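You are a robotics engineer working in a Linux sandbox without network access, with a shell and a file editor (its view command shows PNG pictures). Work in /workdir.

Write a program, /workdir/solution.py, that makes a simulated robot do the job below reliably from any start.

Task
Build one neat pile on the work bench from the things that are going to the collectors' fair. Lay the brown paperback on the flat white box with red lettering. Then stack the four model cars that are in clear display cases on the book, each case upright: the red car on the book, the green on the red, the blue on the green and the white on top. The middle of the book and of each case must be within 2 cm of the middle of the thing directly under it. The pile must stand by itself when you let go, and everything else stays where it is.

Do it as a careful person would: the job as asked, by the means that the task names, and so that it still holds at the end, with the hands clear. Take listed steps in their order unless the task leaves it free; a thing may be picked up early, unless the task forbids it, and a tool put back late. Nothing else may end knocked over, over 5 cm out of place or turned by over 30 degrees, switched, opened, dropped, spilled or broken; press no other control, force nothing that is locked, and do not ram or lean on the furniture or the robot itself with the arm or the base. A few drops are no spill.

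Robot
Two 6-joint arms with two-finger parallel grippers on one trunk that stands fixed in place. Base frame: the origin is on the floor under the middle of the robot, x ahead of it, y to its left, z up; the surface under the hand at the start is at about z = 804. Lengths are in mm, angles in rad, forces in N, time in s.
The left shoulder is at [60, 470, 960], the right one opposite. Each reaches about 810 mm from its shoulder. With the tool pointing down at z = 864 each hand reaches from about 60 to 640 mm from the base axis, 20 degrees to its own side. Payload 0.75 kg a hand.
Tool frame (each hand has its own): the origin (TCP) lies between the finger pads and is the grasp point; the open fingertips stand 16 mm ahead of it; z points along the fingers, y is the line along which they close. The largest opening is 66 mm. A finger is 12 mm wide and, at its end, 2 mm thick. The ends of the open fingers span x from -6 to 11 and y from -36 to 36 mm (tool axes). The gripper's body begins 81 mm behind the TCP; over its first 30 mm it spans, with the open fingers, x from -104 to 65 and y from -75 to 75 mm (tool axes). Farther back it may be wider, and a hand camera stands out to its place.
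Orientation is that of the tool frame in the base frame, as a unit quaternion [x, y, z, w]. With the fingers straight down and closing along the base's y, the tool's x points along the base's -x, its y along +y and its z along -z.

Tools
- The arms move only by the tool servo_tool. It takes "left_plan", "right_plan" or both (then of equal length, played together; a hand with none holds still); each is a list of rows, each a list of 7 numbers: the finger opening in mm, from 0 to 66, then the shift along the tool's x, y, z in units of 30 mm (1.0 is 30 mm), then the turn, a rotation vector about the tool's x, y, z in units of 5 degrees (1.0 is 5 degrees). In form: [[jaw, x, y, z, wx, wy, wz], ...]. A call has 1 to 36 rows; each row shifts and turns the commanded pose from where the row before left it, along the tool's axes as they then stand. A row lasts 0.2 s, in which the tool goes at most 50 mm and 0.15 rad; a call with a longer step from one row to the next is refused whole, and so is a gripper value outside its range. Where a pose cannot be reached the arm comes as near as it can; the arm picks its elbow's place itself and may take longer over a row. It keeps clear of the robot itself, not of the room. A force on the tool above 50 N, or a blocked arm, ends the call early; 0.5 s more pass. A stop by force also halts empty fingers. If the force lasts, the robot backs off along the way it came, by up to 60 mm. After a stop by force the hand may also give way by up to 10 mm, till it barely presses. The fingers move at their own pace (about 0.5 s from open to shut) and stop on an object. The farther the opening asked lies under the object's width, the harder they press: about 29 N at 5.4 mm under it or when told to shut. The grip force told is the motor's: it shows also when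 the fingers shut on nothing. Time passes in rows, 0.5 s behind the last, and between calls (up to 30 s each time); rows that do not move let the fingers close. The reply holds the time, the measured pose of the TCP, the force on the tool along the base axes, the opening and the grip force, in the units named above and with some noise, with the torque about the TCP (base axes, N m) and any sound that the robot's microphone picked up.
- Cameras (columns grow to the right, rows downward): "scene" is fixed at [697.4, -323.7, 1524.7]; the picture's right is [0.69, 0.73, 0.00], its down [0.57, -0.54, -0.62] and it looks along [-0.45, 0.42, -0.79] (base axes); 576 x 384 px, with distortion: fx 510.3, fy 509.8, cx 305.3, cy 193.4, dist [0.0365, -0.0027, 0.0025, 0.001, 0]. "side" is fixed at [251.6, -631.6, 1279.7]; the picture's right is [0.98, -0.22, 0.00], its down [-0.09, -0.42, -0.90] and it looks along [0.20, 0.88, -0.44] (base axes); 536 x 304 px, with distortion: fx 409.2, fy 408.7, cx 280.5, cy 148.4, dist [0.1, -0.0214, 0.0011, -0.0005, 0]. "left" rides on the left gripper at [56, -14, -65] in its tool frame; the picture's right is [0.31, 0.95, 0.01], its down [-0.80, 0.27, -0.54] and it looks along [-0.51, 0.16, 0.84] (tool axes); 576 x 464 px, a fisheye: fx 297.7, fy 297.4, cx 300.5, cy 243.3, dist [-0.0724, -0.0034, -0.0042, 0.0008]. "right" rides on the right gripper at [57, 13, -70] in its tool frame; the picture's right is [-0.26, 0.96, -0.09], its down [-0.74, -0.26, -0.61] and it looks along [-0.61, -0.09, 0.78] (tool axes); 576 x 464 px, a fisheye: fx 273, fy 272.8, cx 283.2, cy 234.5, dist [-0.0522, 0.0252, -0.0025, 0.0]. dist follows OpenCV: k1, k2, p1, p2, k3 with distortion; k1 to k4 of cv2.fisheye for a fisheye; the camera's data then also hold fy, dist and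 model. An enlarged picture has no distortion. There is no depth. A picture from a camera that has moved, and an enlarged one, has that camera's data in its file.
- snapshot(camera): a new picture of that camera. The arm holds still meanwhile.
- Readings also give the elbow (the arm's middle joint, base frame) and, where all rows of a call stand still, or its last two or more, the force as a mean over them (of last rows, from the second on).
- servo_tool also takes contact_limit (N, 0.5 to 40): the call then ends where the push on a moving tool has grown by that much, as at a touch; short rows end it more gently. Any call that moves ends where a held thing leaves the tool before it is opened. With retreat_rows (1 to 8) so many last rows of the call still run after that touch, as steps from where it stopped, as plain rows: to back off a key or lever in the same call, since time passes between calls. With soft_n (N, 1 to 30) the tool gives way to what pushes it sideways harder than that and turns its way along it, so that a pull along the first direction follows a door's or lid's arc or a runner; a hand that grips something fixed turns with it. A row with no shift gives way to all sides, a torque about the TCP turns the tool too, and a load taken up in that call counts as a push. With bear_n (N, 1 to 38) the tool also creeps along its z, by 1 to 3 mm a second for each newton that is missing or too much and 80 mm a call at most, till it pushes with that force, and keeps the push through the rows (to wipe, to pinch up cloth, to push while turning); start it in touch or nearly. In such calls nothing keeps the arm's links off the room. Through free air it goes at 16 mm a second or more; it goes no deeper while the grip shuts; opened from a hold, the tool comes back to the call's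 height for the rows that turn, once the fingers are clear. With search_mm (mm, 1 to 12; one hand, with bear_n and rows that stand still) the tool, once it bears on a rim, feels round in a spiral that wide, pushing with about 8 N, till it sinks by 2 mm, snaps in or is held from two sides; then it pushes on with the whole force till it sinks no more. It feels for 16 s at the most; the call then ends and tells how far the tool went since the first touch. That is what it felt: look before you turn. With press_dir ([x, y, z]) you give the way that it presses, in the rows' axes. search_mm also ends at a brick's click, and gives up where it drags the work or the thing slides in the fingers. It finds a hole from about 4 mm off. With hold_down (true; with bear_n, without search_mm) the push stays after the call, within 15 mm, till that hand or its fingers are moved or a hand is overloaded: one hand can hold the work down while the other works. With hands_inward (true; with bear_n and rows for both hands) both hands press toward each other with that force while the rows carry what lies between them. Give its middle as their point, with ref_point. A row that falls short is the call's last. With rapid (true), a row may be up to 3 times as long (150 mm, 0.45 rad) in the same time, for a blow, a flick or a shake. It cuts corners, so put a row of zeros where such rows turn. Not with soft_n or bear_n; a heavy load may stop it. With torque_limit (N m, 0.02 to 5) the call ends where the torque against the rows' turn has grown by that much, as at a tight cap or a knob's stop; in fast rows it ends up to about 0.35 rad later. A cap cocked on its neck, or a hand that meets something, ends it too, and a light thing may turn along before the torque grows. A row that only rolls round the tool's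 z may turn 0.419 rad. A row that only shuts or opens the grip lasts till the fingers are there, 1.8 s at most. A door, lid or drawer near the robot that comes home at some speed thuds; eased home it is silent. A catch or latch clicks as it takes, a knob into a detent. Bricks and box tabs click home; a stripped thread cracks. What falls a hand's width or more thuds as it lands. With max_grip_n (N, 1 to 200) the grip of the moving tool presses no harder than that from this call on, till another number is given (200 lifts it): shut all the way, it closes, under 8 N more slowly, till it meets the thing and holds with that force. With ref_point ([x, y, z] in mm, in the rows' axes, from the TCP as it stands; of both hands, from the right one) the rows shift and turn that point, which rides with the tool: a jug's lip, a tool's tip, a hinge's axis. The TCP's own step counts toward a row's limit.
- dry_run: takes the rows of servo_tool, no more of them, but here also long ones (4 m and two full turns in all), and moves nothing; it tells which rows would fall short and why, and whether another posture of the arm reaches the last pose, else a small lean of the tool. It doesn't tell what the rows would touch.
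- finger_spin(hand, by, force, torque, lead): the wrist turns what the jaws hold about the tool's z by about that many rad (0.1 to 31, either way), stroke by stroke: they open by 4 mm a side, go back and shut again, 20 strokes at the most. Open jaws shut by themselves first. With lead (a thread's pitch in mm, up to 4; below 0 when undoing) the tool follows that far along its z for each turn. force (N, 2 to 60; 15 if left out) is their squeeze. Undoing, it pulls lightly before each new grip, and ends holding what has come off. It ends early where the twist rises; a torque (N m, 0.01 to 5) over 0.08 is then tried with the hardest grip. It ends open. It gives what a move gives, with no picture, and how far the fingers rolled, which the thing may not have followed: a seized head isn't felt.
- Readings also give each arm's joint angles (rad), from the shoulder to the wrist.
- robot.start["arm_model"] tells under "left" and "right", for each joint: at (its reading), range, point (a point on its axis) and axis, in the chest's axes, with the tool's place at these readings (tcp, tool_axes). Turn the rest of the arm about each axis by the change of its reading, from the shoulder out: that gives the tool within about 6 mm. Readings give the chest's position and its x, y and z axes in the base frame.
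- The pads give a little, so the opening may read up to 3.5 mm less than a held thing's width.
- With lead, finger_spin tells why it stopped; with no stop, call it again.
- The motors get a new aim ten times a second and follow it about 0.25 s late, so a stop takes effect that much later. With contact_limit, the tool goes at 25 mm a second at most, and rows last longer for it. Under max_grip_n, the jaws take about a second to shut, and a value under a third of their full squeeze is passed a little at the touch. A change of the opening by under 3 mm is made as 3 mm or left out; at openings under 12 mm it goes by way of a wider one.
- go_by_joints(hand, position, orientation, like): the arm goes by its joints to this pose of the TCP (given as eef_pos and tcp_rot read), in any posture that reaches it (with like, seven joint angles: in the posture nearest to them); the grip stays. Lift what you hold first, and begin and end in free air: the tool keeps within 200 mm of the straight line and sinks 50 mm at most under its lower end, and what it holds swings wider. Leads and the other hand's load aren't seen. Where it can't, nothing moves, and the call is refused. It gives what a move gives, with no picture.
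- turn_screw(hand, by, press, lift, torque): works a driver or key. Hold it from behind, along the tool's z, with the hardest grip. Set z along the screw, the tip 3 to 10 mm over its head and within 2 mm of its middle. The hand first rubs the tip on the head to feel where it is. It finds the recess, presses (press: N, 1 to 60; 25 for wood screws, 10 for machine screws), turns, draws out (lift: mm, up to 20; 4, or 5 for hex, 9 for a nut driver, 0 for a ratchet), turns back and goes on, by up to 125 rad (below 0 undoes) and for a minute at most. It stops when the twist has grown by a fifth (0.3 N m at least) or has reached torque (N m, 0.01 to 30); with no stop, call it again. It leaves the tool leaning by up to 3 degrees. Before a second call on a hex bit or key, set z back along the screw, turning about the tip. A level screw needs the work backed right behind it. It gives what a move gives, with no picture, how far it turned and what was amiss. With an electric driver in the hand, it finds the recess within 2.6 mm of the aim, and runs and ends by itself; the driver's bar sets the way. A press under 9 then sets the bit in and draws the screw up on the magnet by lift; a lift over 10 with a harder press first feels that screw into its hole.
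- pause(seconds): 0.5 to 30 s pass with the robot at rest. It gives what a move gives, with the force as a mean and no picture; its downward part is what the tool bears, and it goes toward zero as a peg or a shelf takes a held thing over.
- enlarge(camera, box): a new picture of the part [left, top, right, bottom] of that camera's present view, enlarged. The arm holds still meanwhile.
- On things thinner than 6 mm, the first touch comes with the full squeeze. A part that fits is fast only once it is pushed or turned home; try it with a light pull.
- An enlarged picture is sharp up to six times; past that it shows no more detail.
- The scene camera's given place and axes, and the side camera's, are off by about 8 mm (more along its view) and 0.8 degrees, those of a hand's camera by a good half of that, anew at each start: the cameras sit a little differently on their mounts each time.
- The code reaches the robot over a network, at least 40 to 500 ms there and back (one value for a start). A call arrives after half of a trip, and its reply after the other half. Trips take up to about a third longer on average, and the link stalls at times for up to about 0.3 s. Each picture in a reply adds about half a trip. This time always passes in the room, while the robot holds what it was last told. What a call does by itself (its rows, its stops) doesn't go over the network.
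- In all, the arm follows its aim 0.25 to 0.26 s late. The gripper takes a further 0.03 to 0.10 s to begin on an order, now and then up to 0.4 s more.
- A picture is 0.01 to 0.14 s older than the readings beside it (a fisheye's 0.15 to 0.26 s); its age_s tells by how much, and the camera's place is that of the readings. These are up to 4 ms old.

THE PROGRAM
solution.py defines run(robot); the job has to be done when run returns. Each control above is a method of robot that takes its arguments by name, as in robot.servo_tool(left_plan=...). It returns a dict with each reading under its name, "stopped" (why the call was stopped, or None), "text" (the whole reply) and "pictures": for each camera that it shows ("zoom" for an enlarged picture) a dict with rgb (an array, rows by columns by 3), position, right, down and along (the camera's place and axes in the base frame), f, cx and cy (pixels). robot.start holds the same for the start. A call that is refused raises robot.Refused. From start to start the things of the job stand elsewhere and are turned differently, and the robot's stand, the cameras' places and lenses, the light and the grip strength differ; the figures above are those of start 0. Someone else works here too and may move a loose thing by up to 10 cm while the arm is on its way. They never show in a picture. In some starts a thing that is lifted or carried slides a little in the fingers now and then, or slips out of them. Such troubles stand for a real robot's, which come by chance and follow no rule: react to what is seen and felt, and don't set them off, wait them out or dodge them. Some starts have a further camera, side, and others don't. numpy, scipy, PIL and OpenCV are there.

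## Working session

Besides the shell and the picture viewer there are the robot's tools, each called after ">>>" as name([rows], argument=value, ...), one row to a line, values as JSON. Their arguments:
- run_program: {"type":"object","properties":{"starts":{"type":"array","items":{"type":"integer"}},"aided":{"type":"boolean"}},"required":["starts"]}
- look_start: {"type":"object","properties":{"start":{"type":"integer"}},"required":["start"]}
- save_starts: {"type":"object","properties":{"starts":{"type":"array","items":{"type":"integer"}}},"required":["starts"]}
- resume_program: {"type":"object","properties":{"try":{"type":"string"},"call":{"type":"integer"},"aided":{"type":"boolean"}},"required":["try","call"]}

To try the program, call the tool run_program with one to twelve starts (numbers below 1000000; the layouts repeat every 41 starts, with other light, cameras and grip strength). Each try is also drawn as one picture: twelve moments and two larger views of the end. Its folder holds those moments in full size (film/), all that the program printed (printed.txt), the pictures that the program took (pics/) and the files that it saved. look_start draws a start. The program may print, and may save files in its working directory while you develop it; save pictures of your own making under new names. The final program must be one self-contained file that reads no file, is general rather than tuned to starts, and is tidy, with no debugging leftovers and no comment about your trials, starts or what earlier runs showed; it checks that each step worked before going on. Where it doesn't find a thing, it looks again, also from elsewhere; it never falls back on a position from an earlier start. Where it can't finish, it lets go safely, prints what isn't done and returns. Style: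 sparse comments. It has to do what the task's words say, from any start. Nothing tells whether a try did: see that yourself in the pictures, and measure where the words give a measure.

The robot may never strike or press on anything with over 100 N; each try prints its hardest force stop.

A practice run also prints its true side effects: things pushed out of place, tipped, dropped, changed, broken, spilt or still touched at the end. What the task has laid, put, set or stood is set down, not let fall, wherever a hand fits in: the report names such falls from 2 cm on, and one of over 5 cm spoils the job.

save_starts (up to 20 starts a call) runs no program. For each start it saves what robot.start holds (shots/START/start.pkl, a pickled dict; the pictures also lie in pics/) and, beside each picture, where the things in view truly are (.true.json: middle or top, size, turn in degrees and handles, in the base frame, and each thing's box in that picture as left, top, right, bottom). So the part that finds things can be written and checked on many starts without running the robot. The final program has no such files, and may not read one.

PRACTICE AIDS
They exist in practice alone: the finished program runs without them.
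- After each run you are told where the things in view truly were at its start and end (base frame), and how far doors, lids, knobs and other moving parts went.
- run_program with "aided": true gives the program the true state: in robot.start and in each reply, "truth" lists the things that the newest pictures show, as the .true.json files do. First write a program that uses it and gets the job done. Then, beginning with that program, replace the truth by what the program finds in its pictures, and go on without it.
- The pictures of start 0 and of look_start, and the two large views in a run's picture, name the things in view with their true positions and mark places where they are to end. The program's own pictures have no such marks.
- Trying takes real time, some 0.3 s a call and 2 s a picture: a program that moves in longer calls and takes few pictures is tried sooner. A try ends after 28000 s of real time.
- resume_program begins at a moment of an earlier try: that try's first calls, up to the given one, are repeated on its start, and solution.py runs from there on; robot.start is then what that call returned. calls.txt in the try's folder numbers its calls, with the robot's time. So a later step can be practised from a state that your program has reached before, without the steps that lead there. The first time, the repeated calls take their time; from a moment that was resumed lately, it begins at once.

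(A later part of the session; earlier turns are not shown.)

```bash
cd /workdir && cat src/g_plan.py
```

```text
# ---------------------------------------------------------------- planning

LEANS = (0, 15, 28, 39, 49, 58)
CLASP_JAW, CLASP_HEADINGS = 52.0, (45, 135, -45, -135, 24, 156, -24, -156)

# A way in runs through hover, ready, inside, shut and lifted; a way down through above, down, released, out and away.
Way = collections.namedtuple("Way", "cost poses jaw thing")
Plan = collections.namedtuple("Plan", "cost arm grip posture way_in way_down partner", defaults=[None])


def backed(pose, distance):
    return shifted(pose, -distance * pose[:3, 2])


def tightness(gap):
    return np.inf if gap < 0 else max(0.0, 1 - gap / 10) ** 2 * 6


def strain(arm, thing, pose):
    stretch = arm.stretch(pose)
    return (max(0, stretch - (720 if thing.cased else 680)) / 25) ** 2 + 30 * (stretch > arm.lifts_within)


def grips_of(thing, depths=(22, 28, 35, 43)):
    """(cost, the shut hand's pose in the thing's axes): a case by its long sides, the book by its covers."""
    grips = []
    if thing.cased:
        for lean, heading, roll, along, depth in itertools.product(LEANS, (0, np.pi), (0, np.pi), (0, -14, 14, -28, 28), (31, 20)):
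            rot = tool_rot(heading, lean * DEG, roll)
            grip = frame(rot, (along, 0, thing.half[2] - depth) - rot @ (TIP - 4 * UP))
            cost = (lean / 35) ** 2 + (along / 12) ** 2 + 5 * (depth < 25)
            grips += [(cost, grip)] if lean or not roll else []
            for tilt in (7, -7, 13, -13) if lean > 20 and depth > 25 else ():
                grips.append((cost + 3 + (tilt / 7) ** 2, turned_about(grip, 8 * UP, np.array([tilt * DEG, 0, 0]))))
        return grips
    for heading, aside, depth, roll in itertools.product(np.arange(0, 360, 15) * DEG, range(-36, 37, 12), depths, (-1, 1)):
        way, foot = rz(heading)[:, 0], rz(heading)[:, 1] * aside
        entry = np.min((thing.half + np.sign(way) * foot)[:2] / np.maximum(np.abs(way[:2]), 1e-6))
        tips, rot = foot + (depth - entry) * way, tool_rot(heading, np.pi / 2, roll * np.pi / 2)
        inside, twist = np.min((thing.half - np.abs(tips))[:2]), np.cross(tips, thing.pose[2, :3])[2]
        if inside > 0.7 * depths[0] and depth > entry * depths[0] / 91:
            cost = (aside / 18) ** 2 + (max(0, 1.6 * depths[0] - inside) / 6) ** 2 + (twist / 12) ** 2
            grips.append((cost, frame(rot, tips - rot @ TIP)))
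    return grips


def opened(book, grip, tilt, gap):
    """The open hand, tilted down, with its lower finger just under the book where the grip holds it;
    and the same hand drawn out from under the book."""
    way, upper = unit(grip[:3, 2] * [1, 1, 0]), np.sign(grip[2, 1])
    rot = tool_rot(np.arctan2(way[1], way[0]), np.pi / 2 - tilt, upper * np.pi / 2)
    pose = frame(rot, apply(grip, TIP) - 20 * (1 - np.cos(tilt)) * way - rot @ (TIP - [0, upper * OPEN / 2, 0]))
    finger = apply(pose, np.linspace(*finger_sections(OPEN, -upper)[:2, :2], 29).reshape(-1, 3))
    under = finger[np.all(np.abs(finger[:, :2]) < book.half[:2] + 2, 1) | (np.arange(len(finger)) < 2)]
    pose = shifted(pose, -(under[:, 2].max() + book.half[2] + gap) * UP)
    return book.pose @ pose, book.pose @ shifted(pose, (np.ptp(under @ way) + 18) * (np.tan(tilt / 3) * UP - way))


def nearly_placed(world, thing):
    return thing.name == "book" and offset_on(thing, world.things["box"]) < 42


def lifted(world, thing, pose):
    height = max(50, world.bench.level + CLUTTER_HEIGHT + 15 - thing.bottom)
    return shifted(pose, (5 if nearly_placed(world, thing) else height) * UP)


def ways_to_case(world, arms, case, grip):
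    grasp, costs = case.pose @ grip, {}
    ready = shifted(grasp, (case.top + 16 + OPEN / 2 * abs(grasp[2, 1]) - apply(grasp, TIP)[2]) * UP)
    if not any(arm.postures(grasp) and arm.postures(ready) for arm in arms):
        return []
    for jaw in (OPEN, 61.0, 57.0) if abs(grip[2, 1]) < 0.01 else (OPEN,):
        points = hand_points(jaw)
        firm, loose = world.gap(grasp, points, CARS), world.gap(grasp, points, [case.name])
        if firm > 0 and loose > -9:
            ends = world.gap(grasp, points[points[:, 2] > 15], [case.name])
            costs[jaw] = tightness(2 * firm) + tightness(ends + 2.5) * 2 + max(0, -loose) + (OPEN - jaw) / 4
        if loose > 6:
            break
    poses = [backed(ready, 50), ready, grasp, grasp, lifted(world, case, grasp)]
    return [Way(costs[jaw], poses, jaw, case) for jaw in sorted(costs, key=costs.get)[:1]]


def ways_in(world, arms, thing, grip):
    if thing.cased:
        return ways_to_case(world, arms, thing, grip)
    grasp, ways = thing.pose @ grip, []
    for tilt in (6, 12, 18, 25, 32, 39):
        inside, ready = opened(thing, grip, tilt * DEG, 5)
        if any(arm.postures(inside) and arm.postures(ready) for arm in arms):
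            hover = shifted(ready, 90 * UP - 20 * unit(ready[:3, 2] * [1, 1, 0]))
            gap = world.gap([inside, between(inside, ready, 0.5), ready, between(ready, hover, 0.4)], hand_points(OPEN), ["book"])
            shut = pivoted(thing, grip, min(0.6 * tilt + 4, 22) * DEG, thing)
            gap = min(gap, world.gap(shut, hand_points(22.0), ["book"]))
            cost = tightness(gap + 2) + (tilt / 20) ** 2 + world.doubt(apply(grasp, TIP)) / 5
            ways.append(Way(cost, [hover, ready, inside, shut, lifted(world, thing, shut)], OPEN, thing))
            if gap > 8:
                break
    return ways


def far_side(thing, tool):
    """The outward normal of the thing's side that the tool points to."""
    return max((s * thing.pose[:3, i] for i in (0, 1) for s in (1, -1)), key=lambda v: v @ tool[:3, 2])


def pivoted(book, grip, angle, support):
    """The hand that holds its side of the book raised, while the far side rests on the support's edge."""
    outward, normal = far_side(support, book.pose @ grip), book.pose[:3, 2]
    reach = min(((thing.corners - book.centre) @ outward).max() for thing in (support, book))
    return turned_about(book.pose @ grip, book.centre + reach * outward - book.half[2] * normal, angle * np.cross(normal, outward))


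def ways_down(world, arms, thing, grip, support):
    """Ways to set the thing down where its pose says. The book's far side lands first, and its held side overhangs."""
    if thing.cased:
        down = thing.pose @ grip
        out = backed(down, min(75, (thing.top + 12 - apply(down, TIP)[2]) / max(0.1, -down[2, 2])))
        if not any(arm.postures(down) and arm.postures(shifted(down, 28 * UP)) for arm in arms):
            return []
        cost = tightness(2 * world.gap([down, out], hand_points(OPEN), [thing.name]))
        return [Way(cost + extra, [shifted(down, height * UP), down, down, out, shifted(backed(out, 30), 10 * UP)], OPEN, thing)
                for extra, height in ((0, 46), (1.5, 28))]
    ways, beneath = [], ["book", support.name]
    tips = apply(thing.pose @ grip, TIP + np.outer((-6, 6), (1, 0, 0))) * [1, 1, 0]
    for offset in range(0, 31, 2):
        book = thing.at(shifted(thing.pose, -offset * far_side(support, thing.pose @ grip)))
        if support.distance(tips + book.centre - thing.centre + support.centre[2] * UP).min() > 4.5:
            break
    else:
        return []
    options = []
    for slope in (12, 14.5, 17, 20):
        down = pivoted(book, grip, slope * DEG, support)
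        if any(arm.postures(down) for arm in arms) and not (options and options[-1][0] > 4):
            options.append((world.gap(down, hand_points(22.0), beneath), slope, down))
    if not options:
        return []
    room, slope, down = max(options)
    footprint = apply(book.pose, lattice(book.half * [1, 1, 0], 12) + 4 * UP)
    room = min(room, world.clearance(footprint, beneath).min() - 3)
    cost = ((slope - 12) / 4) ** 2 + (offset / 12) ** 2 + 3 * (offset > 17) + world.doubt(footprint) / 8
    for tilt in (19, 25, 31, 37) if room > 0 else ():
        released, out = opened(book, grip, tilt * DEG, 5.5)
        away = shifted(out, 90 * UP - 20 * unit(out[:3, 2] * [1, 1, 0]))
        gap = world.gap([between(down, released, 0.8), released, out, between(out, away, 0.4)], hand_points(OPEN), beneath)
        if world.gap(released, hand_points(OPEN), ["book"]) > 0:
            poses = [shifted(down, 55 * UP), down, released, out, away]
            hand = np.concatenate([apply(pose, hand_points(OPEN)[:, :3]) for pose in poses[1:4]])
            doubt = world.doubt(hand[hand[:, 2] < world.bench.level + CLUTTER_HEIGHT])
            ways.append(Way(cost + tightness(min(gap, room)) + (tilt / 25) ** 2 + doubt / 3, poses, OPEN, book))
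        if gap > 8:
            break
    return sorted(ways, key=lambda way: way.cost)[:3]


def route_down(world, arm, q, grip, way, sag=0):
    """The legs that carry the thing to the start of the way down, if the arm can go on from there."""
    world, start = world.having(without=[way.thing.name]), arm.chain(q)[0]
    if np.linalg.norm(difference(start, way.poses[1]) * [1, 1, 1, 60, 60, 200]) < 50:
        return end_posture(world, arm, q, [start] + way.poses[1:]) is not None and [start]
    if all(end_posture(world, arm, p, way.poses) is None for p in arm.postures(way.poses[0]) if p[4] * q[4] > 0):
        return None
    points = np.r_[hand_points(50.0 if way.thing.cased else 22.0), load_points(way.thing, grip, 8, sag)]
    return carry_route(world, arm, q, way.poses[0], points)


def all_ways_down(world, arms, thing, grip, goals, support):
    ways = (way._replace(cost=way.cost + extra) for extra, pose in goals for way in ways_down(world, arms, thing.at(pose), grip, support))
    return sorted((way for way in ways if way.cost < np.inf), key=lambda way: way.cost)


def plan_transfer(world, arms, thing, goals, support=None, grips=None):
    """The cheapest plan to take the thing to one of the goals, which are (cost, pose); None if there is none."""
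    least, best = min((extra for extra, _ in goals), default=np.inf), None
    for cost, grip in sorted(grips_of(thing) if grips is None else grips, key=lambda g: g[0]):
        cost += 8 * sum(np.linalg.norm(difference(thing.pose @ grip, pose) * [1, 1, 1, 60, 60, 60]) < 25 for pose in world.failed_grasps)
        budget = (best.cost - 1 if best else 1e3) - cost
        entries = [way for way in ways_in(world, arms, thing, grip) if way.cost + least < budget] if least < budget else []
        wanted = [goal for goal in goals if any(goal[0] + way.cost < budget for way in entries)]
        pairs = itertools.product(entries, all_ways_down(world, arms, thing, grip, wanted, support))
        for way_in, way_down in sorted(pairs, key=lambda pair: pair[0].cost + pair[1].cost):
            for slack, arm in itertools.product((0, 0.7), arms):
                total = cost + way_in.cost + way_down.cost + 4 * slack + strain(arm, thing, way_in.poses[-1])
                room = world.having(slack=max(slack, world.slack))
                for posture in arm.postures(way_in.poses[0]) if total < (best.cost if best else np.inf) else ():
                    q = end_posture(room, arm, posture, way_in.poses) if arm.postures(way_down.poses[0]) else None
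                    if q is not None and route_down(room, arm, q, grip, way_down):
                        best = Plan(total, arm, grip, posture, way_in, way_down)
    return best


def plan_push(world, arms, book, shift, support=None):
    """The cheapest plan to slide the flat book with both fingertips, square to one of its sides; None if there is none."""
    way, best, beneath = unit(shift), None, ["book"] + ([support.name] if support else [])
    cover = apply(book.pose, lattice(book.half * [1, 1, 0], 12) + 4 * UP)
    room = [world.clearance(cover + step, beneath).min() for step in np.linspace(0 * shift, shift, 16)]
    if min(room) < min(room[0] - 1.5, 3):
        return None
    for lean, roll, jaw in itertools.product((35, 55, 15, -5, -25), (0, np.pi), (OPEN, 40.0, 20.0)):
        rot = tool_rot(np.arctan2(way[1], way[0]), lean * DEG, roll)
        touch = frame(rot, book.centre - rot @ TIP)
        points = apply(touch, hand_points(jaw)[:, :3])
        touch = shifted(touch, ((book.corners @ way).min() - (points[points[:, 2] < book.top + 2] @ way).max()) * way)
        ready, end, out = (shifted(touch, step) for step in (-12 * way, shift, shift - 12 * way))
        poses = [shifted(ready, 80 * UP), ready, end, out, shifted(out, 80 * UP)]
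        cost = tightness(2 * world.gap(through(poses), hand_points(jaw), ["book"])) + ((lean - 35) / 40) ** 2 + (OPEN - jaw) / 15 + roll
        for arm in arms:
            for posture in arm.postures(poses[0]) if cost < (best.cost if best else np.inf) else ():
                if end_posture(world, arm, posture, poses) is not None:
                    best = Plan(cost, arm, None, posture, Way(cost, poses, jaw, book), Way(0, [], jaw, book.at(shifted(book.pose, shift))))
    return best


def plan_clasp_side(world, arm, book, way, path):
    """One hand's part in carrying the book along the path: it faces that way (the book's axes),
    with a corner of the book wedged between its pads."""
    best, gate = None, np.sign(way) * (CLASP_JAW / 2 * np.abs(way[[1, 0, 2]]) - book.half)
    for lean, roll in itertools.product((30, 18, 41, 52), (0, np.pi)):
        rot = tool_rot(np.arctan2(way[1], way[0]), lean * DEG, roll)
        touch = frame(rot, gate + UP - rot @ (TIP + [6 if roll else -6, 0, 0]))
        ready, out = (pose @ shifted(touch, 8 * UP - 10 * np.sign(way)) for pose in (path[0], path[-1]))
        poses = [shifted(ready, 70 * UP), ready, *(np.array(path[:1] + through(path)) @ touch), out, shifted(out, 70 * UP)]
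        spare = arm.reach - max(map(arm.span, poses[2:-2]))
        if (lean < 25 and not roll) or spare < 16 or not (arm.postures(ready) and arm.postures(out)):
            continue
        cost = ((lean - 30) / 20) ** 2 + (max(0, 45 - spare) / 12) ** 2
        cost += tightness(2 * world.gap(through(poses), hand_points(CLASP_JAW), ["book"]))
        for slack, posture in itertools.product((0, 0.7), arm.postures(poses[0])):
            total, room = cost + 4 * slack, world.having(slack=max(slack, world.slack))
            if total < (best.cost if best else np.inf) and end_posture(room, arm, posture, poses) is not None:
                best = Plan(total, arm, touch, posture, Way(0, poses[:3], CLASP_JAW, book), Way(0, poses[-3:], OPEN, book.at(path[-1])))
    return best


def clasp_path(world, book, goal):
    """Up, across and down again, clear of everything; None if the book has no room there."""
    points = load_points(book, np.eye(4), 12)
    for lift in (52, 85):
        path = [book.pose, shifted(book.pose, (lift + max(0, goal[2, 3] - book.centre[2])) * UP), shifted(goal, lift * UP), goal]
        if world.gap(through(path[1:3]), points, ["book"]) > 0:
            return path
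    return None


def plan_clasp(world, arms, book, goals, support):
    """The cheapest plan to carry the book between both hands' fingertips; None if there is none."""
    best = None
    for (extra, goal), heading in itertools.product(sorted(goals, key=lambda goal: goal[0]), CLASP_HEADINGS):
        way, footprint = rz(heading * DEG)[:, 0], apply(goal, lattice(book.half * [1, 1, 0], 12) + 4 * UP)
        cost = extra + 25 * (not book.level) + tightness(world.clearance(footprint, ["book", support.name]).min() - 3)
        if max(book.pose[1, :3] @ way, goal[1, :3] @ way) > -0.3 or cost >= (best.cost if best else np.inf):
            continue
        path = clasp_path(world, book, goal)
        left = path and plan_clasp_side(world, arms[0], book, way, path)
        right = left and plan_clasp_side(world, arms[1], book, -way, path)
        if right and cost + left.cost + right.cost < (best.cost if best else np.inf):
            best = left._replace(cost=cost + left.cost + right.cost, partner=right)
    return best


# ---------------------------------------------------------------- what to do next

def resting_on(thing, support, yaw):
    return frame(rz(yaw), (*support.centre[:2], support.centre[2] + support.half[2] + thing.half[2]))


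def offset_on(thing, support):
    """How far the thing's middle is from the support's; infinite unless it lies flat on it."""
    miss = thing.centre - resting_on(thing, support, 0)[:3, 3]
    return np.hypot(*miss[:2]) if thing.level and abs(miss[2]) < 8 else np.inf


def pile_count(things):
    """How many things of the pile, from the box up, are in their places."""
    for count, name in enumerate(PILE):
        if name not in things or (count and offset_on(things[name], things[PILE[count - 1]]) > 16.5):
            return count
    return len(PILE)


def reach_table(arms, poses, spare=12):
    """For each pose of a case: at which of the leans each arm's wrist gets to it, from one end or the other."""
    poses, leans, table = np.reshape(poses, (-1, 4, 4)), np.outer((1, -1), LEANS).ravel() * DEG, []
    for arm in arms:
        wrists = (arm.links[2] + 12) * np.c_[np.sin(leans), 0 * leans, np.cos(leans)] + 25 * UP
        span = np.linalg.norm(wrists @ poses[:, :3, :3].transpose(0, 2, 1) + poses[:, None, :3, 3] - arm.shoulder, axis=2)
        table.append(((span > 230) & (span < arm.reach - spare)).reshape(len(poses), 2, -1).any(1))
    return np.concatenate(table, 1)


def pile_goals(world, arms, thing, support):
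    """Poses on the support, the neatest cheapest. The lowest case sets the way that all of them face."""
    goals = []
    for turn in range(0, 360, 30):
        pose = resting_on(thing, support, yaw_of(support.pose) + turn * DEG)
        cost = (25 if support.cased else 5) * (turn % 180 > 0) + 9 * (turn % 90 > 0)
        for level, name in enumerate(CARS[1:] if thing.name == CARS[0] else (), 1):
            there = reach_table(arms, shifted(pose, 2 * level * thing.half[2] * UP))
            here = reach_table(arms, world.things[name].pose) if name in world.things else there
            cost += 30 * (not there.any()) + 2 * (not (here & there).any())
        goals.append((cost, pose))
    least = min(cost for cost, _ in goals)
    return [(cost - least, pose) for cost, pose in goals]


def bench_goals(world, arms, case, keep_clear=None, onward=None):
    """Free places on the bench for the case; with onward, only those from which it can go on to that pose."""
    level = world.bench.level
    poses = np.array([frame(rz(yaw * DEG), (x, y, level + case.half[2]))
                      for x, y, yaw in itertools.product(range(270, 560, 28), range(-364, 365, 28), range(0, 180, 45))])
    points = lattice(case.half * [1, 1, 0], 26) @ poses[:, :3, :3].transpose(0, 2, 1) + poses[:, None, :3, 3] + 6 * UP
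    free = (world.clearance(points, [case.name]).min(1) > 28) & (world.bench.inset(points).min(1) > 15)
    if "box" in world.things:
        free &= np.linalg.norm((points - world.things["box"].centre)[..., :2], axis=2).min(1) > 135
    if keep_clear is not None:
        free &= cKDTree(keep_clear).query(points)[0].min(1) > 45
    table = reach_table(arms, poses)
    free &= (table & reach_table(arms, case.pose, -25)).any(1) | (not case.level)
    if onward is not None:
        free &= (table & reach_table(arms, onward)).any(1)
    poses, goals = poses[free], []
    cost = np.linalg.norm(poses[:, :3, 3] - case.centre, axis=1) / 150 - table[free].mean(1) * 4
    for i in np.argsort(cost):
        if len(goals) < 16 and all(np.abs(poses[i] - pose)[:2] @ [40, 40, 0, 1] @ [1, 1] > 70 for _, pose in goals):
            goals += [(cost[i] - cost.min(), poses[i] @ frame(rz(turn))) for turn in (0, np.pi)]
    return goals


def swept(plans):
    """Points of the hand and of the things where the plans bring them."""
    points = []
    for plan in plans + [plan.partner for plan in plans if plan.partner]:
        start, end = plan.way_in.thing, plan.way_down.thing
        points += [apply(pose, hand_points(OPEN)[::2, :3]) for pose in plan.way_in.poses + plan.way_down.poses]
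        points += [end.at(pose).surface for pose in (through([start.pose, end.pose]) if plan.grip is None else [end.pose])]
    return np.concatenate(points)


def plans_for_book(world, arms, book, box):
    """The steps that bring the book onto the box; one that lies on the bench may have to be slid into the open first."""
    goals = pile_goals(world, arms, book, box)
    on_bench = book.level and book.bottom < world.bench.level + 8
    plan = not on_bench and plan_transfer(world, arms, book, goals, box)
    if plan:
        return [plan]
    routes = [[]]
    for pushes in routes:
        moved = pushes[-1].way_down.thing if pushes else book
        plan = plan_clasp(world.having(moved), arms, moved, goals, box)
        if plan:
            return pushes + [plan]
        for length, axis in itertools.product((25, -25, 60, -60, 110, -110, 170, -170), (0, 1)) if on_bench and len(pushes) < 2 else ():
            shift = length * book.pose[:3, axis] * [1, 1, 0]
            if abs(unit(shift) @ (moved.centre - book.centre)) < 10 and world.bench.inset(moved.centre + shift) > 30:
                push = plan_push(world.having(moved), arms, moved, shift)
                routes += [pushes + [push]] if push else []
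    return []


def plans_to_pile(world, arms, thing, support):
    """The steps that bring the thing onto the support, with everything else left where it is."""
    if not thing.cased:
        return plans_for_book(world, arms, thing, support)
    goals = pile_goals(world, arms, thing, support)
    direct = plan_transfer(world, arms, thing, goals, support)
    if not direct or direct.way_down.cost > 12:
        spots = bench_goals(world, arms, thing, onward=min(goals, key=lambda goal: goal[0])[1])
        for _ in range(3):
            first = plan_transfer(world, arms, thing, spots)
            if not first:
                break
            moved = first.way_down.thing
            second = plan_transfer(world.having(moved), arms, moved, goals, support)
            if second and (not direct or second.cost + 6 < direct.cost):
                return [first, second]
            spots = [spot for spot in spots if np.linalg.norm(spot[1][:3, 3] - moved.centre) > 1]
    return [direct] if direct else []


def plan_centring(world, arms, book, box):
    """Brings the book to the middle of the box: held by its very edge if possible, since a push may drag the box along."""
    goal = resting_on(book, box, yaw_of(book.pose))
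    grips = [(cost, grip) for cost, grip in grips_of(book, (12, 16, 22))
             if box.distance(apply(goal @ grip, TIP) * [1, 1, 0] + box.centre[2] * UP) > -3]
    miss = (box.centre - book.centre) @ book.pose[:3, :2]
    plan = plan_transfer(world, arms, book, [(0, goal)], box, grips)
    for i in np.argsort(-np.abs(miss)):
        plan = plan or (abs(miss[i]) > 6.5 and plan_push(world, arms, book, miss[i] * book.pose[:3, i] * [1, 1, 0], box))
    return plan


def hemmed_in(world, arms, book):
    """A case that could hardly be taken any more with the book there and the pile grown on it, or None."""
    world, below = world.having(book), book
    for case in [world.things[name] for name in CARS if name in world.things]:
        if book.distance(case.centre) < 130 or not reach_table(arms, case.pose).reshape(2, -1)[:, :3].any():
            plan = plan_transfer(world, arms, case, bench_goals(world, arms, case))
            if not plan or plan.cost - plan.way_down.cost > 8:
                return case
        below = case.at(resting_on(case, below, yaw_of(book.pose)))
        world = world.having(below)
    return None


def next_plan(world, arms, may_centre):
    things, count = world.things, pile_count(world.things)
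    book, box = things["book"], things["box"]
    strays = [things[name] for name in PILE[max(count + 1, 2):] if name in things and things[name].bottom > world.bench.level + 10]
    if strays:
        case = max(strays, key=lambda thing: thing.top)
        return plan_transfer(world, arms, case, bench_goals(world, arms, case))
    if count < 3 and may_centre and nearly_placed(world, book) and offset_on(book, box) > 11:
        plan = plan_centring(world, arms, book, box)
        if plan:
            return plan
    thing, support = things[PILE[count]], things[PILE[count - 1]]
    plans = plans_to_pile(world, arms, thing, support)
    cost = max(plan.cost for plan in plans) if plans else np.inf
    loose = [name for name in PILE[count + 1:] if name in things and book.distance(things[name].surface).min() > 4]
    if cost > 12:
        easier = plans_to_pile(world.having(without=loose), arms, thing, support)
        if easier:
            points = swept(easier)
            blockers = sorted((things[name].distance(points).min(), name) for name in loose)
            blockers = [things[name] for room, name in blockers if room < 12]
            for case in blockers if max(plan.cost for plan in easier) + 3 * len(blockers) < cost else ():
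                plan = plan_transfer(world, arms, case, bench_goals(world, arms, case, points))
                if plan and plan.cost < cost - 4:
                    return plan
    case = hemmed_in(world, arms, plans[-1].way_down.thing) if plans and thing is book else None
    if case and case.name in loose:
        return plan_transfer(world, arms, case, bench_goals(world, arms, case, swept(plans))) or plans[0]
    return plans[0] if plans else None
```

```bash
cd /workdir && cat src/i_job.py src/h_eyes.py
```

```text
# ---------------------------------------------------------------- the job

MOST_STEPS, MOST_TROUBLES = 70, 12


class Job:
    def __init__(self, robot):
        self.arms = [Arm(robot, hand) for hand in HANDS]
        self.eyes = Eyes(robot, self.arms)
        self.world, self.stale, self.errand, self.turn = None, False, None, 0.0
        self.centrings, self.regrips, self.planless = 0, 0, 0

    @property
    def things(self):
        return self.world.things

    def travel(self, arm, posture):
        if np.abs(arm.joints - posture).max() < 0.05:
            return
        route = joint_route(self.world, arm, arm.joints, posture)
        if route is None:
            raise Retry(f"no free way for the {arm.hand} arm")
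        arm.offset, arm.way_out = arm.calibrated.copy(), []
        for q in route:
            for part in np.linspace(arm.joints, q, int(np.abs(q - arm.joints).max() / 1.1) + 2)[1:]:
                arm.swing(part)

    def park(self, *but):
        for arm in self.arms:
            if arm not in but and not arm.held:
                self.travel(arm, posture_at(arm, *PARK))

    def first_survey(self):
        views = self.eyes.first_survey()
        bench = Bench(views, self.eyes.map)
        self.world = World(bench, find_things(views, bench, {}), views, [])

    def survey(self, twist):
        """Looks at the whole bench again, with the hands turned by twist and high enough to clear the pile."""
        self.park()
        views = self.eyes.scene_tiles()
        busy = [point for arm in self.arms if arm.held for point in (*arm.chain(arm.joints)[2], self.things[arm.held[0]].centre)]
        for arm in self.arms:
            for x, y, z, lean, roll in SURVEY if not arm.held else ():
                for rise in range(0, 161, 40):
                    q = posture_at(arm, x - rise / 4, y, z + rise, lean, roll + twist)
                    if (q is not None and all(np.linalg.norm((arm.chain(q)[0][:3, 3] - point)[:2]) > 330 for point in busy)
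                            and self.world.gap(arm.chain(q)[0], hand_points(OPEN)) > 45 and joint_route(self.world, arm, arm.joints, q)):
                        self.travel(arm, q)
                        views.append(self.eyes.look(arm))
                        break
            self.park()
        held = {arm.held[0]: self.things[arm.held[0]] for arm in self.arms if arm.held}
        things = {**find_things(views, self.world.bench, self.things), **held}
        self.world = World(self.world.bench, things, views, self.world.failed_grasps)
        dbg("survey", *[f"{n} {t.centre}" for n, t in self.things.items()])  # dbg

    def shown(self, name, views):
        return sum(len(self.things[name].outline(view, self.things.values()).points) for view in views) >= 40

    def see(self, name, views, spread, settled=False):
        """Updates the thing's pose if the views show enough of it; a settled thing keeps its pose unless they are clear."""
        old, others = self.things[name], list(self.things.values())
        if not self.shown(name, views):
            return old
        thing, share = track(old, views, spread, others)
        dbg_see(self, thing, views, share)  # dbg
        if evidence(thing, share, views, self.world.bench.level) < (0.3 if settled else 0.45):
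            raise Retry(f"the {name} is not where it should be")
        self.things[name] = old if settled and share < 0.7 else thing
        return self.things[name]

    def see_from(self, arm, name, spread):
        """Sees the thing from the hand alone if that picture is clear, or else together with the scene camera."""
        views = [self.eyes.look(arm)]
        with contextlib.suppress(Retry):
            if self.shown(name, views):
                return self.see(name, views, spread)
        return self.see(name, views + self.eyes.close_up(self.things[name]), spread)

    def holds(self, arm):
        name, grip = arm.held
        return -5 < arm.width - 2 * self.things[name].half[np.argmax(np.abs(grip[:3, 1]))] < 6

    def check_hold(self, arm):
        """Brings the held thing's pose up to date, after feeling that it is still between the fingers."""
        name, grip = arm.held
        if not self.holds(arm):
            raise Retry(f"the {name} is not properly held")
        self.things[name] = self.things[name].at(arm.pose @ inverse(grip))
        return self.things[name]

    def see_held(self, arm, views):
        """Finds how the thing now sits in the fingers."""
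        for _ in range(3):
            thing, tool = self.check_hold(arm), arm.pose
            rock = 1 + 15 * abs(tool[2, 1])
            turns = tool[:3, :3] * np.array([rock, 8, rock] if thing.cased else [3, 8, 2]) * DEG
            swings = np.cross(turns.T, thing.centre - apply(tool, TIP)).T
            with contextlib.suppress(Retry):
                seen = self.see(thing.name, views, np.block([[tool[:3, :3] * [7, 1, 7], swings], [np.zeros((3, 3)), turns]]))
                arm.held = thing.name, inverse(seen.pose) @ tool
            if np.abs(self.things[thing.name].corners - thing.corners).max() < 6:
                break

    def feel_to(self, arm, goal, free):
        """Goes to the goal, past the free length in stages, and no farther than a stage that the hand falls short of."""
        start = arm.pose
        way = goal[:3, 3] - start[:3, 3]
        length = np.linalg.norm(way)
        arm.move(between(start, goal, free / length), 6)
        arm.retrim()
        for share in np.linspace(free / length, 1, int((length - free) / 21) + 2)[1:]:
            stage = between(start, goal, share)
            arm.move(stage, 6)
            dbg("feel", difference(arm.pose, stage)[:3])  # dbg
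            if difference(arm.pose, stage)[:3] @ way / length > 7:
                raise Retry("the fingers met something")

    def approach(self, plan, tilting=False):
        """Brings the hand to the ready pose, following the thing by sight; returns the way's poses as they are now."""
        arm, thing = plan.arm, plan.way_in.thing
        poses = inverse(thing.pose) @ np.array(plan.way_in.poses)
        self.travel(arm, plan.posture)
        thing = self.see(thing.name, [self.eyes.look(arm)] + self.eyes.close_up(thing), spread_of(4, 0.3 + tilting, tilting, 3))
        arm.jaw, arm.way_out = plan.way_in.jaw, [arm.pose]
        high, low = (apply(thing.pose @ pose, hand_points(arm.jaw)[:, :3])[:, 2].min() - thing.top for pose in poses[:2])
        for share in [(high - 8) / (high - low), 1] if low < 0 and high > 25 else [1]:
            arm.move(thing.pose @ between(*poses[:2], share), 13, 2.5)
            thing = self.see_from(arm, thing.name, spread_of(3, 0.3 + 2.5 * tilting, tilting, 2))
            if np.abs(thing.corners - plan.way_in.thing.corners).max() > 12:
                raise Retry(f"the {thing.name} has moved")
        arm.move(thing.pose @ poses[1], 6, 1.3)
        return thing.pose @ poses

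    def pick(self, plan):
        arm, name = plan.arm, plan.way_in.thing.name
        hover, ready, inside, shut, raised = self.approach(plan, tilting=name == "book")
        thing = self.things[name]
        arm.way_out = [ready, hover]
        self.feel_to(arm, inside, 11)
        self.see(name, [self.eyes.look(arm)], spread_of(3, 1, 0.5, 2), settled=True)
        if thing.cased:
            if np.linalg.norm(difference(arm.pose, self.things[name].pose @ plan.grip)[:3]) > 2.5:
                arm.move(self.things[name].pose @ plan.grip, 6, 2.5)
            arm.grip(0)
            arm.held = name, inverse(self.things[name].pose) @ arm.pose
            self.check_hold(arm)
        else:
            arm.follow([between(inside, shut, t) for t in np.linspace(0.1, 1, 8)], np.linspace(60, 10, 8))
            arm.grip(0)
            arm.held = name, plan.grip
        dbg("grip", arm.width)  # dbg
        self.errand = plan._replace(way_in=plan.way_in._replace(poses=[hover, ready, inside, shut, raised]))
        self.lift(arm, raised)
        dbg("lifted", arm.width)  # dbg
        self.see_held(arm, [self.eyes.look(arm)] + self.eyes.close_up(self.check_hold(arm)))

    def lift(self, arm, raised):
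        """An arm that is stretched far may rise only for a higher aim."""
        arm.way_out = [raised]
        for extra in (0, 25):
            arm.move(shifted(raised, extra * UP), 9)
            dbg("raised", raised[2, 3] - arm.pose[2, 3])  # dbg
            if arm.pose[2, 3] > raised[2, 3] - 20:
                return
        arm.lifts_within = arm.stretch(arm.pose) - 30
        self.put_back(arm)
        raise Retry(f"the {arm.hand} arm does not rise")

    def push(self, plan):
        arm = plan.arm
        hover, ready, end, out, away = self.approach(plan)
        book = self.things["book"]
        arm.way_out = [ready, hover]
        self.feel_to(arm, end, 7)
        book = self.things["book"] = book.at(shifted(book.pose, plan.way_down.thing.centre - plan.way_in.thing.centre))
        arm.way_out = [out, away]
        self.leave([arm], book, self.things["box"])

    def clasp(self, plans):
        """Carries the book onto the box by two opposite corners, one in each hand."""
        for plan in plans:
            hover, ready, _ = self.approach(plan)
            plan.arm.way_out = [ready, hover]
        book, box = self.things["book"], self.things["box"]
        for plan in plans:
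            self.feel_to(plan.arm, book.pose @ shifted(plan.grip, np.sign(plan.grip[:3, 2]) * [-2, -2, 0]), 4)
        both = Clasp(self.arms, [plan.grip for plan in plans])
        _, raised, over, goal = clasp_path(self.world.having(slack=2), book, plans[0].way_down.thing.pose)
        way_back = [book.pose]
        try:
            both.squeeze(10)
            for pose, step in ((raised, 7), (over, 12)):
                both.check_hold()
                both.move(pose, step)
                way_back.insert(0, pose)
            self.things["book"], offsets = book.at(both.pose), [arm.offset.copy() for arm in self.arms]
            views = [self.eyes.look(arm) for arm in self.arms] + self.eyes.close_up(book.at(over), box)
            self.arms[0].offset, self.arms[1].offset = offsets
            book = self.see("book", views, spread_of(3, 3, 3, 2))
            goal = resting_on(book, self.see("box", views, spread_of(3, 0.3, 0, 2), settled=True), yaw_of(goal))
            both.move(nudged(both.pose, difference(book.pose, shifted(goal, -3 * UP)) * [1, 1, 1, 0, 0, 1]), 4)
        except Retry:
            for pose in way_back:
                both.move(pose, 8)
            raise
        finally:
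            for arm, grip in zip(self.arms, both.grips):
                out = shifted(arm.pose, 6 * UP + both.pose[:3, :3] @ (np.sign(grip[:3, 2]) * [-8, -8, 0]))
                arm.way_out = [out, shifted(out, 70 * UP)]
            both.squeeze(0)
        self.things["book"] = book.at(goal)
        self.leave(self.arms, book.at(goal), box)

    def leave(self, arms, thing, support):
        """Takes the hands away from the thing and sees where it and its support now are."""
        self.stale = not thing.cased and np.linalg.norm(thing.centre - self.errand.way_in.thing.centre) > 45
        views = []
        for arm in arms:
            if not thing.cased:
                arm.move(arm.way_out.pop(0), 7)
                views.append(self.eyes.look(arm))
            arm.withdraw()
        views += [self.eyes.look(arm) for arm in arms] + self.eyes.close_up(thing, support or thing)
        self.see(thing.name, views, spread_of(5, 1.5, 0.5, 4))
        if support:
            self.see(support.name, views, spread_of(3, 0.3, 0, 2), settled=True)

    def carry(self, arm, legs):
        poses = through([arm.pose] + legs, 2)
        steps = np.linspace(0, 1, int(len(poses) / 7) + 3)[1:]
        arm.follow([poses[int(round(t * (len(poses) - 1)))] for t in steps * steps * (3 - 2 * steps)])

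    def places_for(self, thing, grip):
        """(goals, support) for the held thing, from the planned place down to any that will do.
        A case that has tilted in the fingers goes back, to be taken anew."""
        planned, count = self.errand.way_down.thing, pile_count(self.things)
        if thing.cased and self.regrips < 3 and abs(difference(self.errand.grip, grip)[3:] @ grip[:3, 1]) > 9 * DEG:
            self.regrips += 1
            yield [(0, self.errand.way_in.thing.pose)], None
        if planned.bottom < self.world.bench.level + 10:
            yield [(0, planned.pose)], None
        elif count >= PILE.index(thing.name):
            support = self.things[PILE[PILE.index(thing.name) - 1]]
            yield [(0, resting_on(thing, support, yaw_of(support.pose) + self.turn))], support
            yield pile_goals(self.world, self.arms, thing, support), support
        if thing.cased:
            yield bench_goals(self.world, self.arms, thing), None

    def deliver(self, arm):
        thing, world = self.check_hold(arm), self.world.having(slack=1)
        for goals, support in self.places_for(thing, arm.held[1]):
            for way in all_ways_down(world, [arm], thing, arm.held[1], goals, support):
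                legs = route_down(world, arm, arm.joints, arm.held[1], way, 30) or route_down(world, arm, arm.joints, arm.held[1], way)
                if legs:
                    start, arm.way_out = arm.pose, []
                    self.carry(arm, legs)
                    arm.way_out = legs[::-1] + [start]
                    return self.set_down(arm, way, support)
        self.put_back(arm)
        raise Retry(f"there is no place for the {thing.name}")

    def let_go(self, arm, shut, opened_pose, way_out):
        """Opens the hand; round the book it sinks meanwhile, so that the lower finger lets it down."""
        if self.things[arm.held[0]].cased:
            arm.grip(OPEN)
        else:
            arm.follow([between(shut, opened_pose, t) for t in np.linspace(0.1, 1, 10)], np.linspace(26, OPEN, 10))
            arm.move(opened_pose, 4, 1.5)
        arm.held, arm.way_out = None, way_out

    def put_back(self, arm):
        thing = self.things[arm.held[0]] = self.errand.way_in.thing
        slid = thing.centre - (thing.pose @ self.errand.grip @ inverse(arm.held[1]))[:3, 3]
        hover, ready, inside, shut, raised = (shifted(pose, slid * [1, 1, thing.cased]) for pose in self.errand.way_in.poses)
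        arm.move(raised, 12)
        arm.move(shut, 6)
        self.let_go(arm, shut, inside, [ready, hover])

    def set_down(self, arm, way, support):
        name, goal = way.thing.name, way.thing.pose
        arm.offset = arm.calibrated.copy()
        views = [self.eyes.look(arm, name == "book" and support, [self.check_hold(arm)])]
        views += self.eyes.close_up(support or way.thing, self.check_hold(arm))
        self.see_held(arm, views)
        if support:
            support = self.see(support.name, views, spread_of(3, 0.5, 0, 2), settled=True)
            goal = resting_on(way.thing, support, yaw_of(goal))
        ways = all_ways_down(self.world.having(slack=2), [arm], way.thing, arm.held[1], [(0, goal)], support)
        ways = [way for way in ways if arm.trace(arm.joints, through([arm.pose] + way.poses[1:]))]
        if not ways:
            raise Retry(f"the {name} cannot be set down as it sits in the fingers")
        _, down, released, out, away = ways[0].poses
        arm.retrim()
        arm.move(shifted(down, 10 * UP), 8, 1.5)
        arm.move(shifted(down, -3 * UP), 3)
        dbg("down", difference(down, arm.pose)[:3])  # dbg
        self.let_go(arm, down, released, [out, away])
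        self.things[name] = ways[0].thing
        self.leave([arm], ways[0].thing, support)

    def back_off(self):
        """After trouble, takes the hands out into the open, with whatever they still hold."""
        for arm, _ in itertools.product(self.arms, range(3)):
            with contextlib.suppress(Retry):
                if arm.held and not self.holds(arm):
                    arm.held = None
                if not arm.held and arm.jaw < 15:
                    arm.grip(OPEN)
                arm.withdraw()

    def step(self):
        """Does the next thing that has to be done; returns whether the pile is finished."""
        missing = [name for name in PILE if name not in self.things]
        if missing:
            raise Retry("not found: " + ", ".join(missing))
        for arm in self.arms:
            if arm.held:
                self.deliver(arm)
                return False
        if pile_count(self.things) == len(PILE):
            self.park()
            views = self.eyes.close_up(*self.things.values())
            for name in PILE[1:]:
                self.see(name, views, spread_of(2, 0.5, 0, 2), settled=True)
            return pile_count(self.things) == len(PILE)
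        plan = self.errand = next_plan(self.world.having(slack=min(self.planless / 2, 1)), self.arms, self.centrings < 3)
        dbg_plan(plan, self)  # dbg
        self.planless = 0 if plan else self.planless + 1
        if plan is None:
            raise Retry(f"no way to move the {PILE[pile_count(self.things)]}")
        self.centrings += nearly_placed(self.world, plan.way_in.thing)
        self.park(*(self.arms if plan.partner else [plan.arm]))
        if plan.partner:
            self.clasp([plan, plan.partner])
        elif plan.grip is None:
            self.push(plan)
        else:
            self.turn = yaw_of(plan.way_down.thing.pose) - yaw_of(self.things[PILE[pile_count(self.things) - 1]].pose)
            self.pick(plan)
        return False

    def work(self):
        """Returns None once the pile stands, or else the trouble that ended the work."""
        self.first_survey()
        troubles = []
        for _ in range(MOST_STEPS):
            try:
                if self.stale:
                    self.survey((0, 25, -25)[len(troubles) % 3])
                self.stale = False
                if self.step():
                    return None
            except Retry as trouble:
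                dbg("RETRY", trouble)  # dbg
                print(trouble)  # dbg
                if self.errand and self.errand.grip is not None and not self.stale:
                    self.world.failed_grasps.append(self.errand.way_in.thing.pose @ self.errand.grip)
                troubles, self.stale = troubles + [str(trouble)], True
                self.back_off()
                if len(troubles) >= MOST_TROUBLES or troubles[-4:] == troubles[-1:] * 4:
                    return troubles[-1]
        return "too many steps"

    def finish(self):
        """Leaves the hands empty and away from the bench."""
        for arm in self.arms:
            with contextlib.suppress(Retry):
                if arm.held:
                    self.put_back(arm)
        self.back_off()
        with contextlib.suppress(Retry):
            self.park()


def run(robot):
    job = Job(robot)
    trouble = job.work()
    job.finish()
    if trouble:
        print(f"Not done ({trouble}). Not on the pile:", ", ".join(PILE[max(pile_count(job.things), 1):]))
# ---------------------------------------------------------------- looking

# Left hand's places for a survey (x, y, z, lean, roll); the right hand's are their mirror images.
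PARK = (250, 470, 1100, 0, 0)
SURVEY = ((370, 370, 1040, -10, 0), (490, 390, 1010, 15, 70), (590, 240, 1000, 30, 140), (440, 50, 1000, 35, -130),
          (340, 90, 1030, 10, -50), (300, 240, 1010, 0, -30))


def posture_at(arm, x, y, z, lean, roll):
    mirror = np.sign(arm.shoulder[1])
    spot = np.array([x, mirror * y, z])
    out = spot - arm.shoulder
    return next(iter(arm.postures(frame(tool_rot(np.arctan2(out[1], out[0]), lean * DEG, mirror * roll * DEG), spot))), None)


class Eyes:
    """Takes pictures and keeps the cameras, the arms and the bench's grain in one frame."""

    def __init__(self, robot, arms):
        self.robot, self.arms = robot, arms
        self.scene = View(robot.start["pictures"]["scene"], "scene")
        self.level, self.map = 802.0, None
        self.mount_covs = []
        for arm in arms:
            view = View(robot.start["pictures"][arm.hand], arm.hand)
            view.given = view.pose = inverse(arm.reading) @ view.given
            arm.mount, cov = fit_mount(view, arm.width)
            self.mount_covs.append(cov)

    def zoom(self, box):
        view = View(self.robot.enlarge(camera="scene", box=[int(round(v)) for v in box])["pictures"]["zoom"], "scene")
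        view.pose = self.scene.pose
        for arm in self.arms:
            points = arm.chain(arm.joints)[2]
            for a, b in ((points[0], points[2]), (points[2], points[3])):
                view.blank(np.r_[a + 45 * BALL, b + 45 * BALL], 2)
            for low, high in HAND_BLOCKS:
                view.blank(apply(arm.pose, np.where(CORNERS > 0, high, low) + 6 * CORNERS), 2)
            for s in (1, -1):
                view.blank(apply(arm.pose, finger_sections(arm.width, s).reshape(-1, 3)), 5)
        view.learn_wood(self.level)
        return view

    def scene_tiles(self):
        """Enlarged pictures that together cover the part of the bench within reach."""
        pixels = self.scene.project(bench_grid(self.level, 20)[2:-2, 3:-3].reshape(-1, 3))
        pixels = pixels[self.scene.sees(pixels)]
        size = np.array(self.scene.clear.shape[::-1])
        low, high = np.maximum(pixels.min(0) - 12, 0), np.minimum(pixels.max(0) + 12, size)
        counts = np.ceil((high - low) / size * 2.3).astype(int)
        tile = (high - low) / counts
        boxes = [np.r_[np.maximum(low + tile * ij - 6, 0), np.minimum(low + tile * np.add(ij, 1) + 6, size)]
                 for ij in np.ndindex(*counts)]
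        return [self.zoom(box) for box in boxes if np.all((pixels > box[:2]) & (pixels < box[2:]), 1).sum() > 12]

    def close_up(self, *things):
        """The scene camera's enlarged picture of the things as a list, empty if they are out of its view."""
        pixels = self.scene.project(np.concatenate([thing.corners for thing in things]))
        size = np.array(self.scene.clear.shape[::-1])
        middle, half = (pixels.max(0) + pixels.min(0)) / 2, np.maximum(np.ptp(pixels, axis=0) / 2 + 18, size / 8)
        low, high = np.maximum(middle - half, 0), np.minimum(middle + half, size)
        return [self.zoom(np.r_[low, high])] if np.all(high - low > 45) else []

    def hand_view(self, arm):
        arm.take(self.robot.pause(seconds=0.5))
        view = View(self.robot.snapshot(camera=arm.hand)["pictures"][arm.hand], arm.hand)
        view.pose = arm.pose @ arm.mount
        for s in (1, -1):
            sections = finger_sections(arm.width, s, 5.3)
            view.blank(apply(arm.pose, np.linspace(sections[:2], sections[1:3], 8).reshape(-1, 3)), 4)
        view.learn_wood(self.level)
        return view

    def look(self, arm, landmark=None, others=()):
        """A picture from the hand. The arm's pose is corrected by the grain in it or, short of that, by the landmark."""
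        view = self.hand_view(arm)
        ties = self.map.locate(view, (2.5, 0.6 * DEG))
        if landmark and (ties is None or len(ties[0]) < 30):
            seen, share = track(landmark, [view], spread_of(6, 4, 0.5, 0.7), others)
            dbg("landmark", share, difference(seen.pose, landmark.pose)[:3])  # dbg
            if share > 0.6:
                view.pose = landmark.pose @ inverse(seen.pose) @ view.pose
        for _ in range(2):
            arm.offset += arm.joint_step(arm.joints, difference(arm.pose, view.pose @ inverse(arm.mount)), 15)
        return view

    def first_survey(self):
        """Goes round the survey's places, calibrates everything and maps the grain."""
        for arm in self.arms:
            arm.swing(posture_at(arm, *PARK))
        tiles = self.scene_tiles()
        self.draw_map(tiles)
        views, sights = [], []
        for arm in self.arms:
            for place in SURVEY:
                arm.swing(posture_at(arm, *place))
                view = self.hand_view(arm)
                views.append((arm, arm.read, view))
                ties = self.map.locate(view, (12, 3 * DEG))
                if ties is not None:
                    sights.append((arm, arm.read, ties, unit((ties[1] - self.scene.eye) @ self.scene.pose[:3, :3])))
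            arm.swing(posture_at(arm, *PARK))
        self.scene.pose, self.level = calibrate(self.scene.pose, self.level, self.arms, self.mount_covs, sights)
        for view in tiles:
            view.pose = self.scene.pose
        self.draw_map(tiles)
        for arm, read, view in views:
            view.pose = arm.chain(read + arm.calibrated)[0] @ arm.mount
        for view in [view for _, _, view in views if self.map.locate(view, (1.5, 0.3 * DEG)) is not None]:
            self.map.add(view)
        return tiles + [view for _, _, view in views]

    def draw_map(self, views):
        self.map = GrainMap(self.level)
        for view in views:
            self.map.add(view)
```

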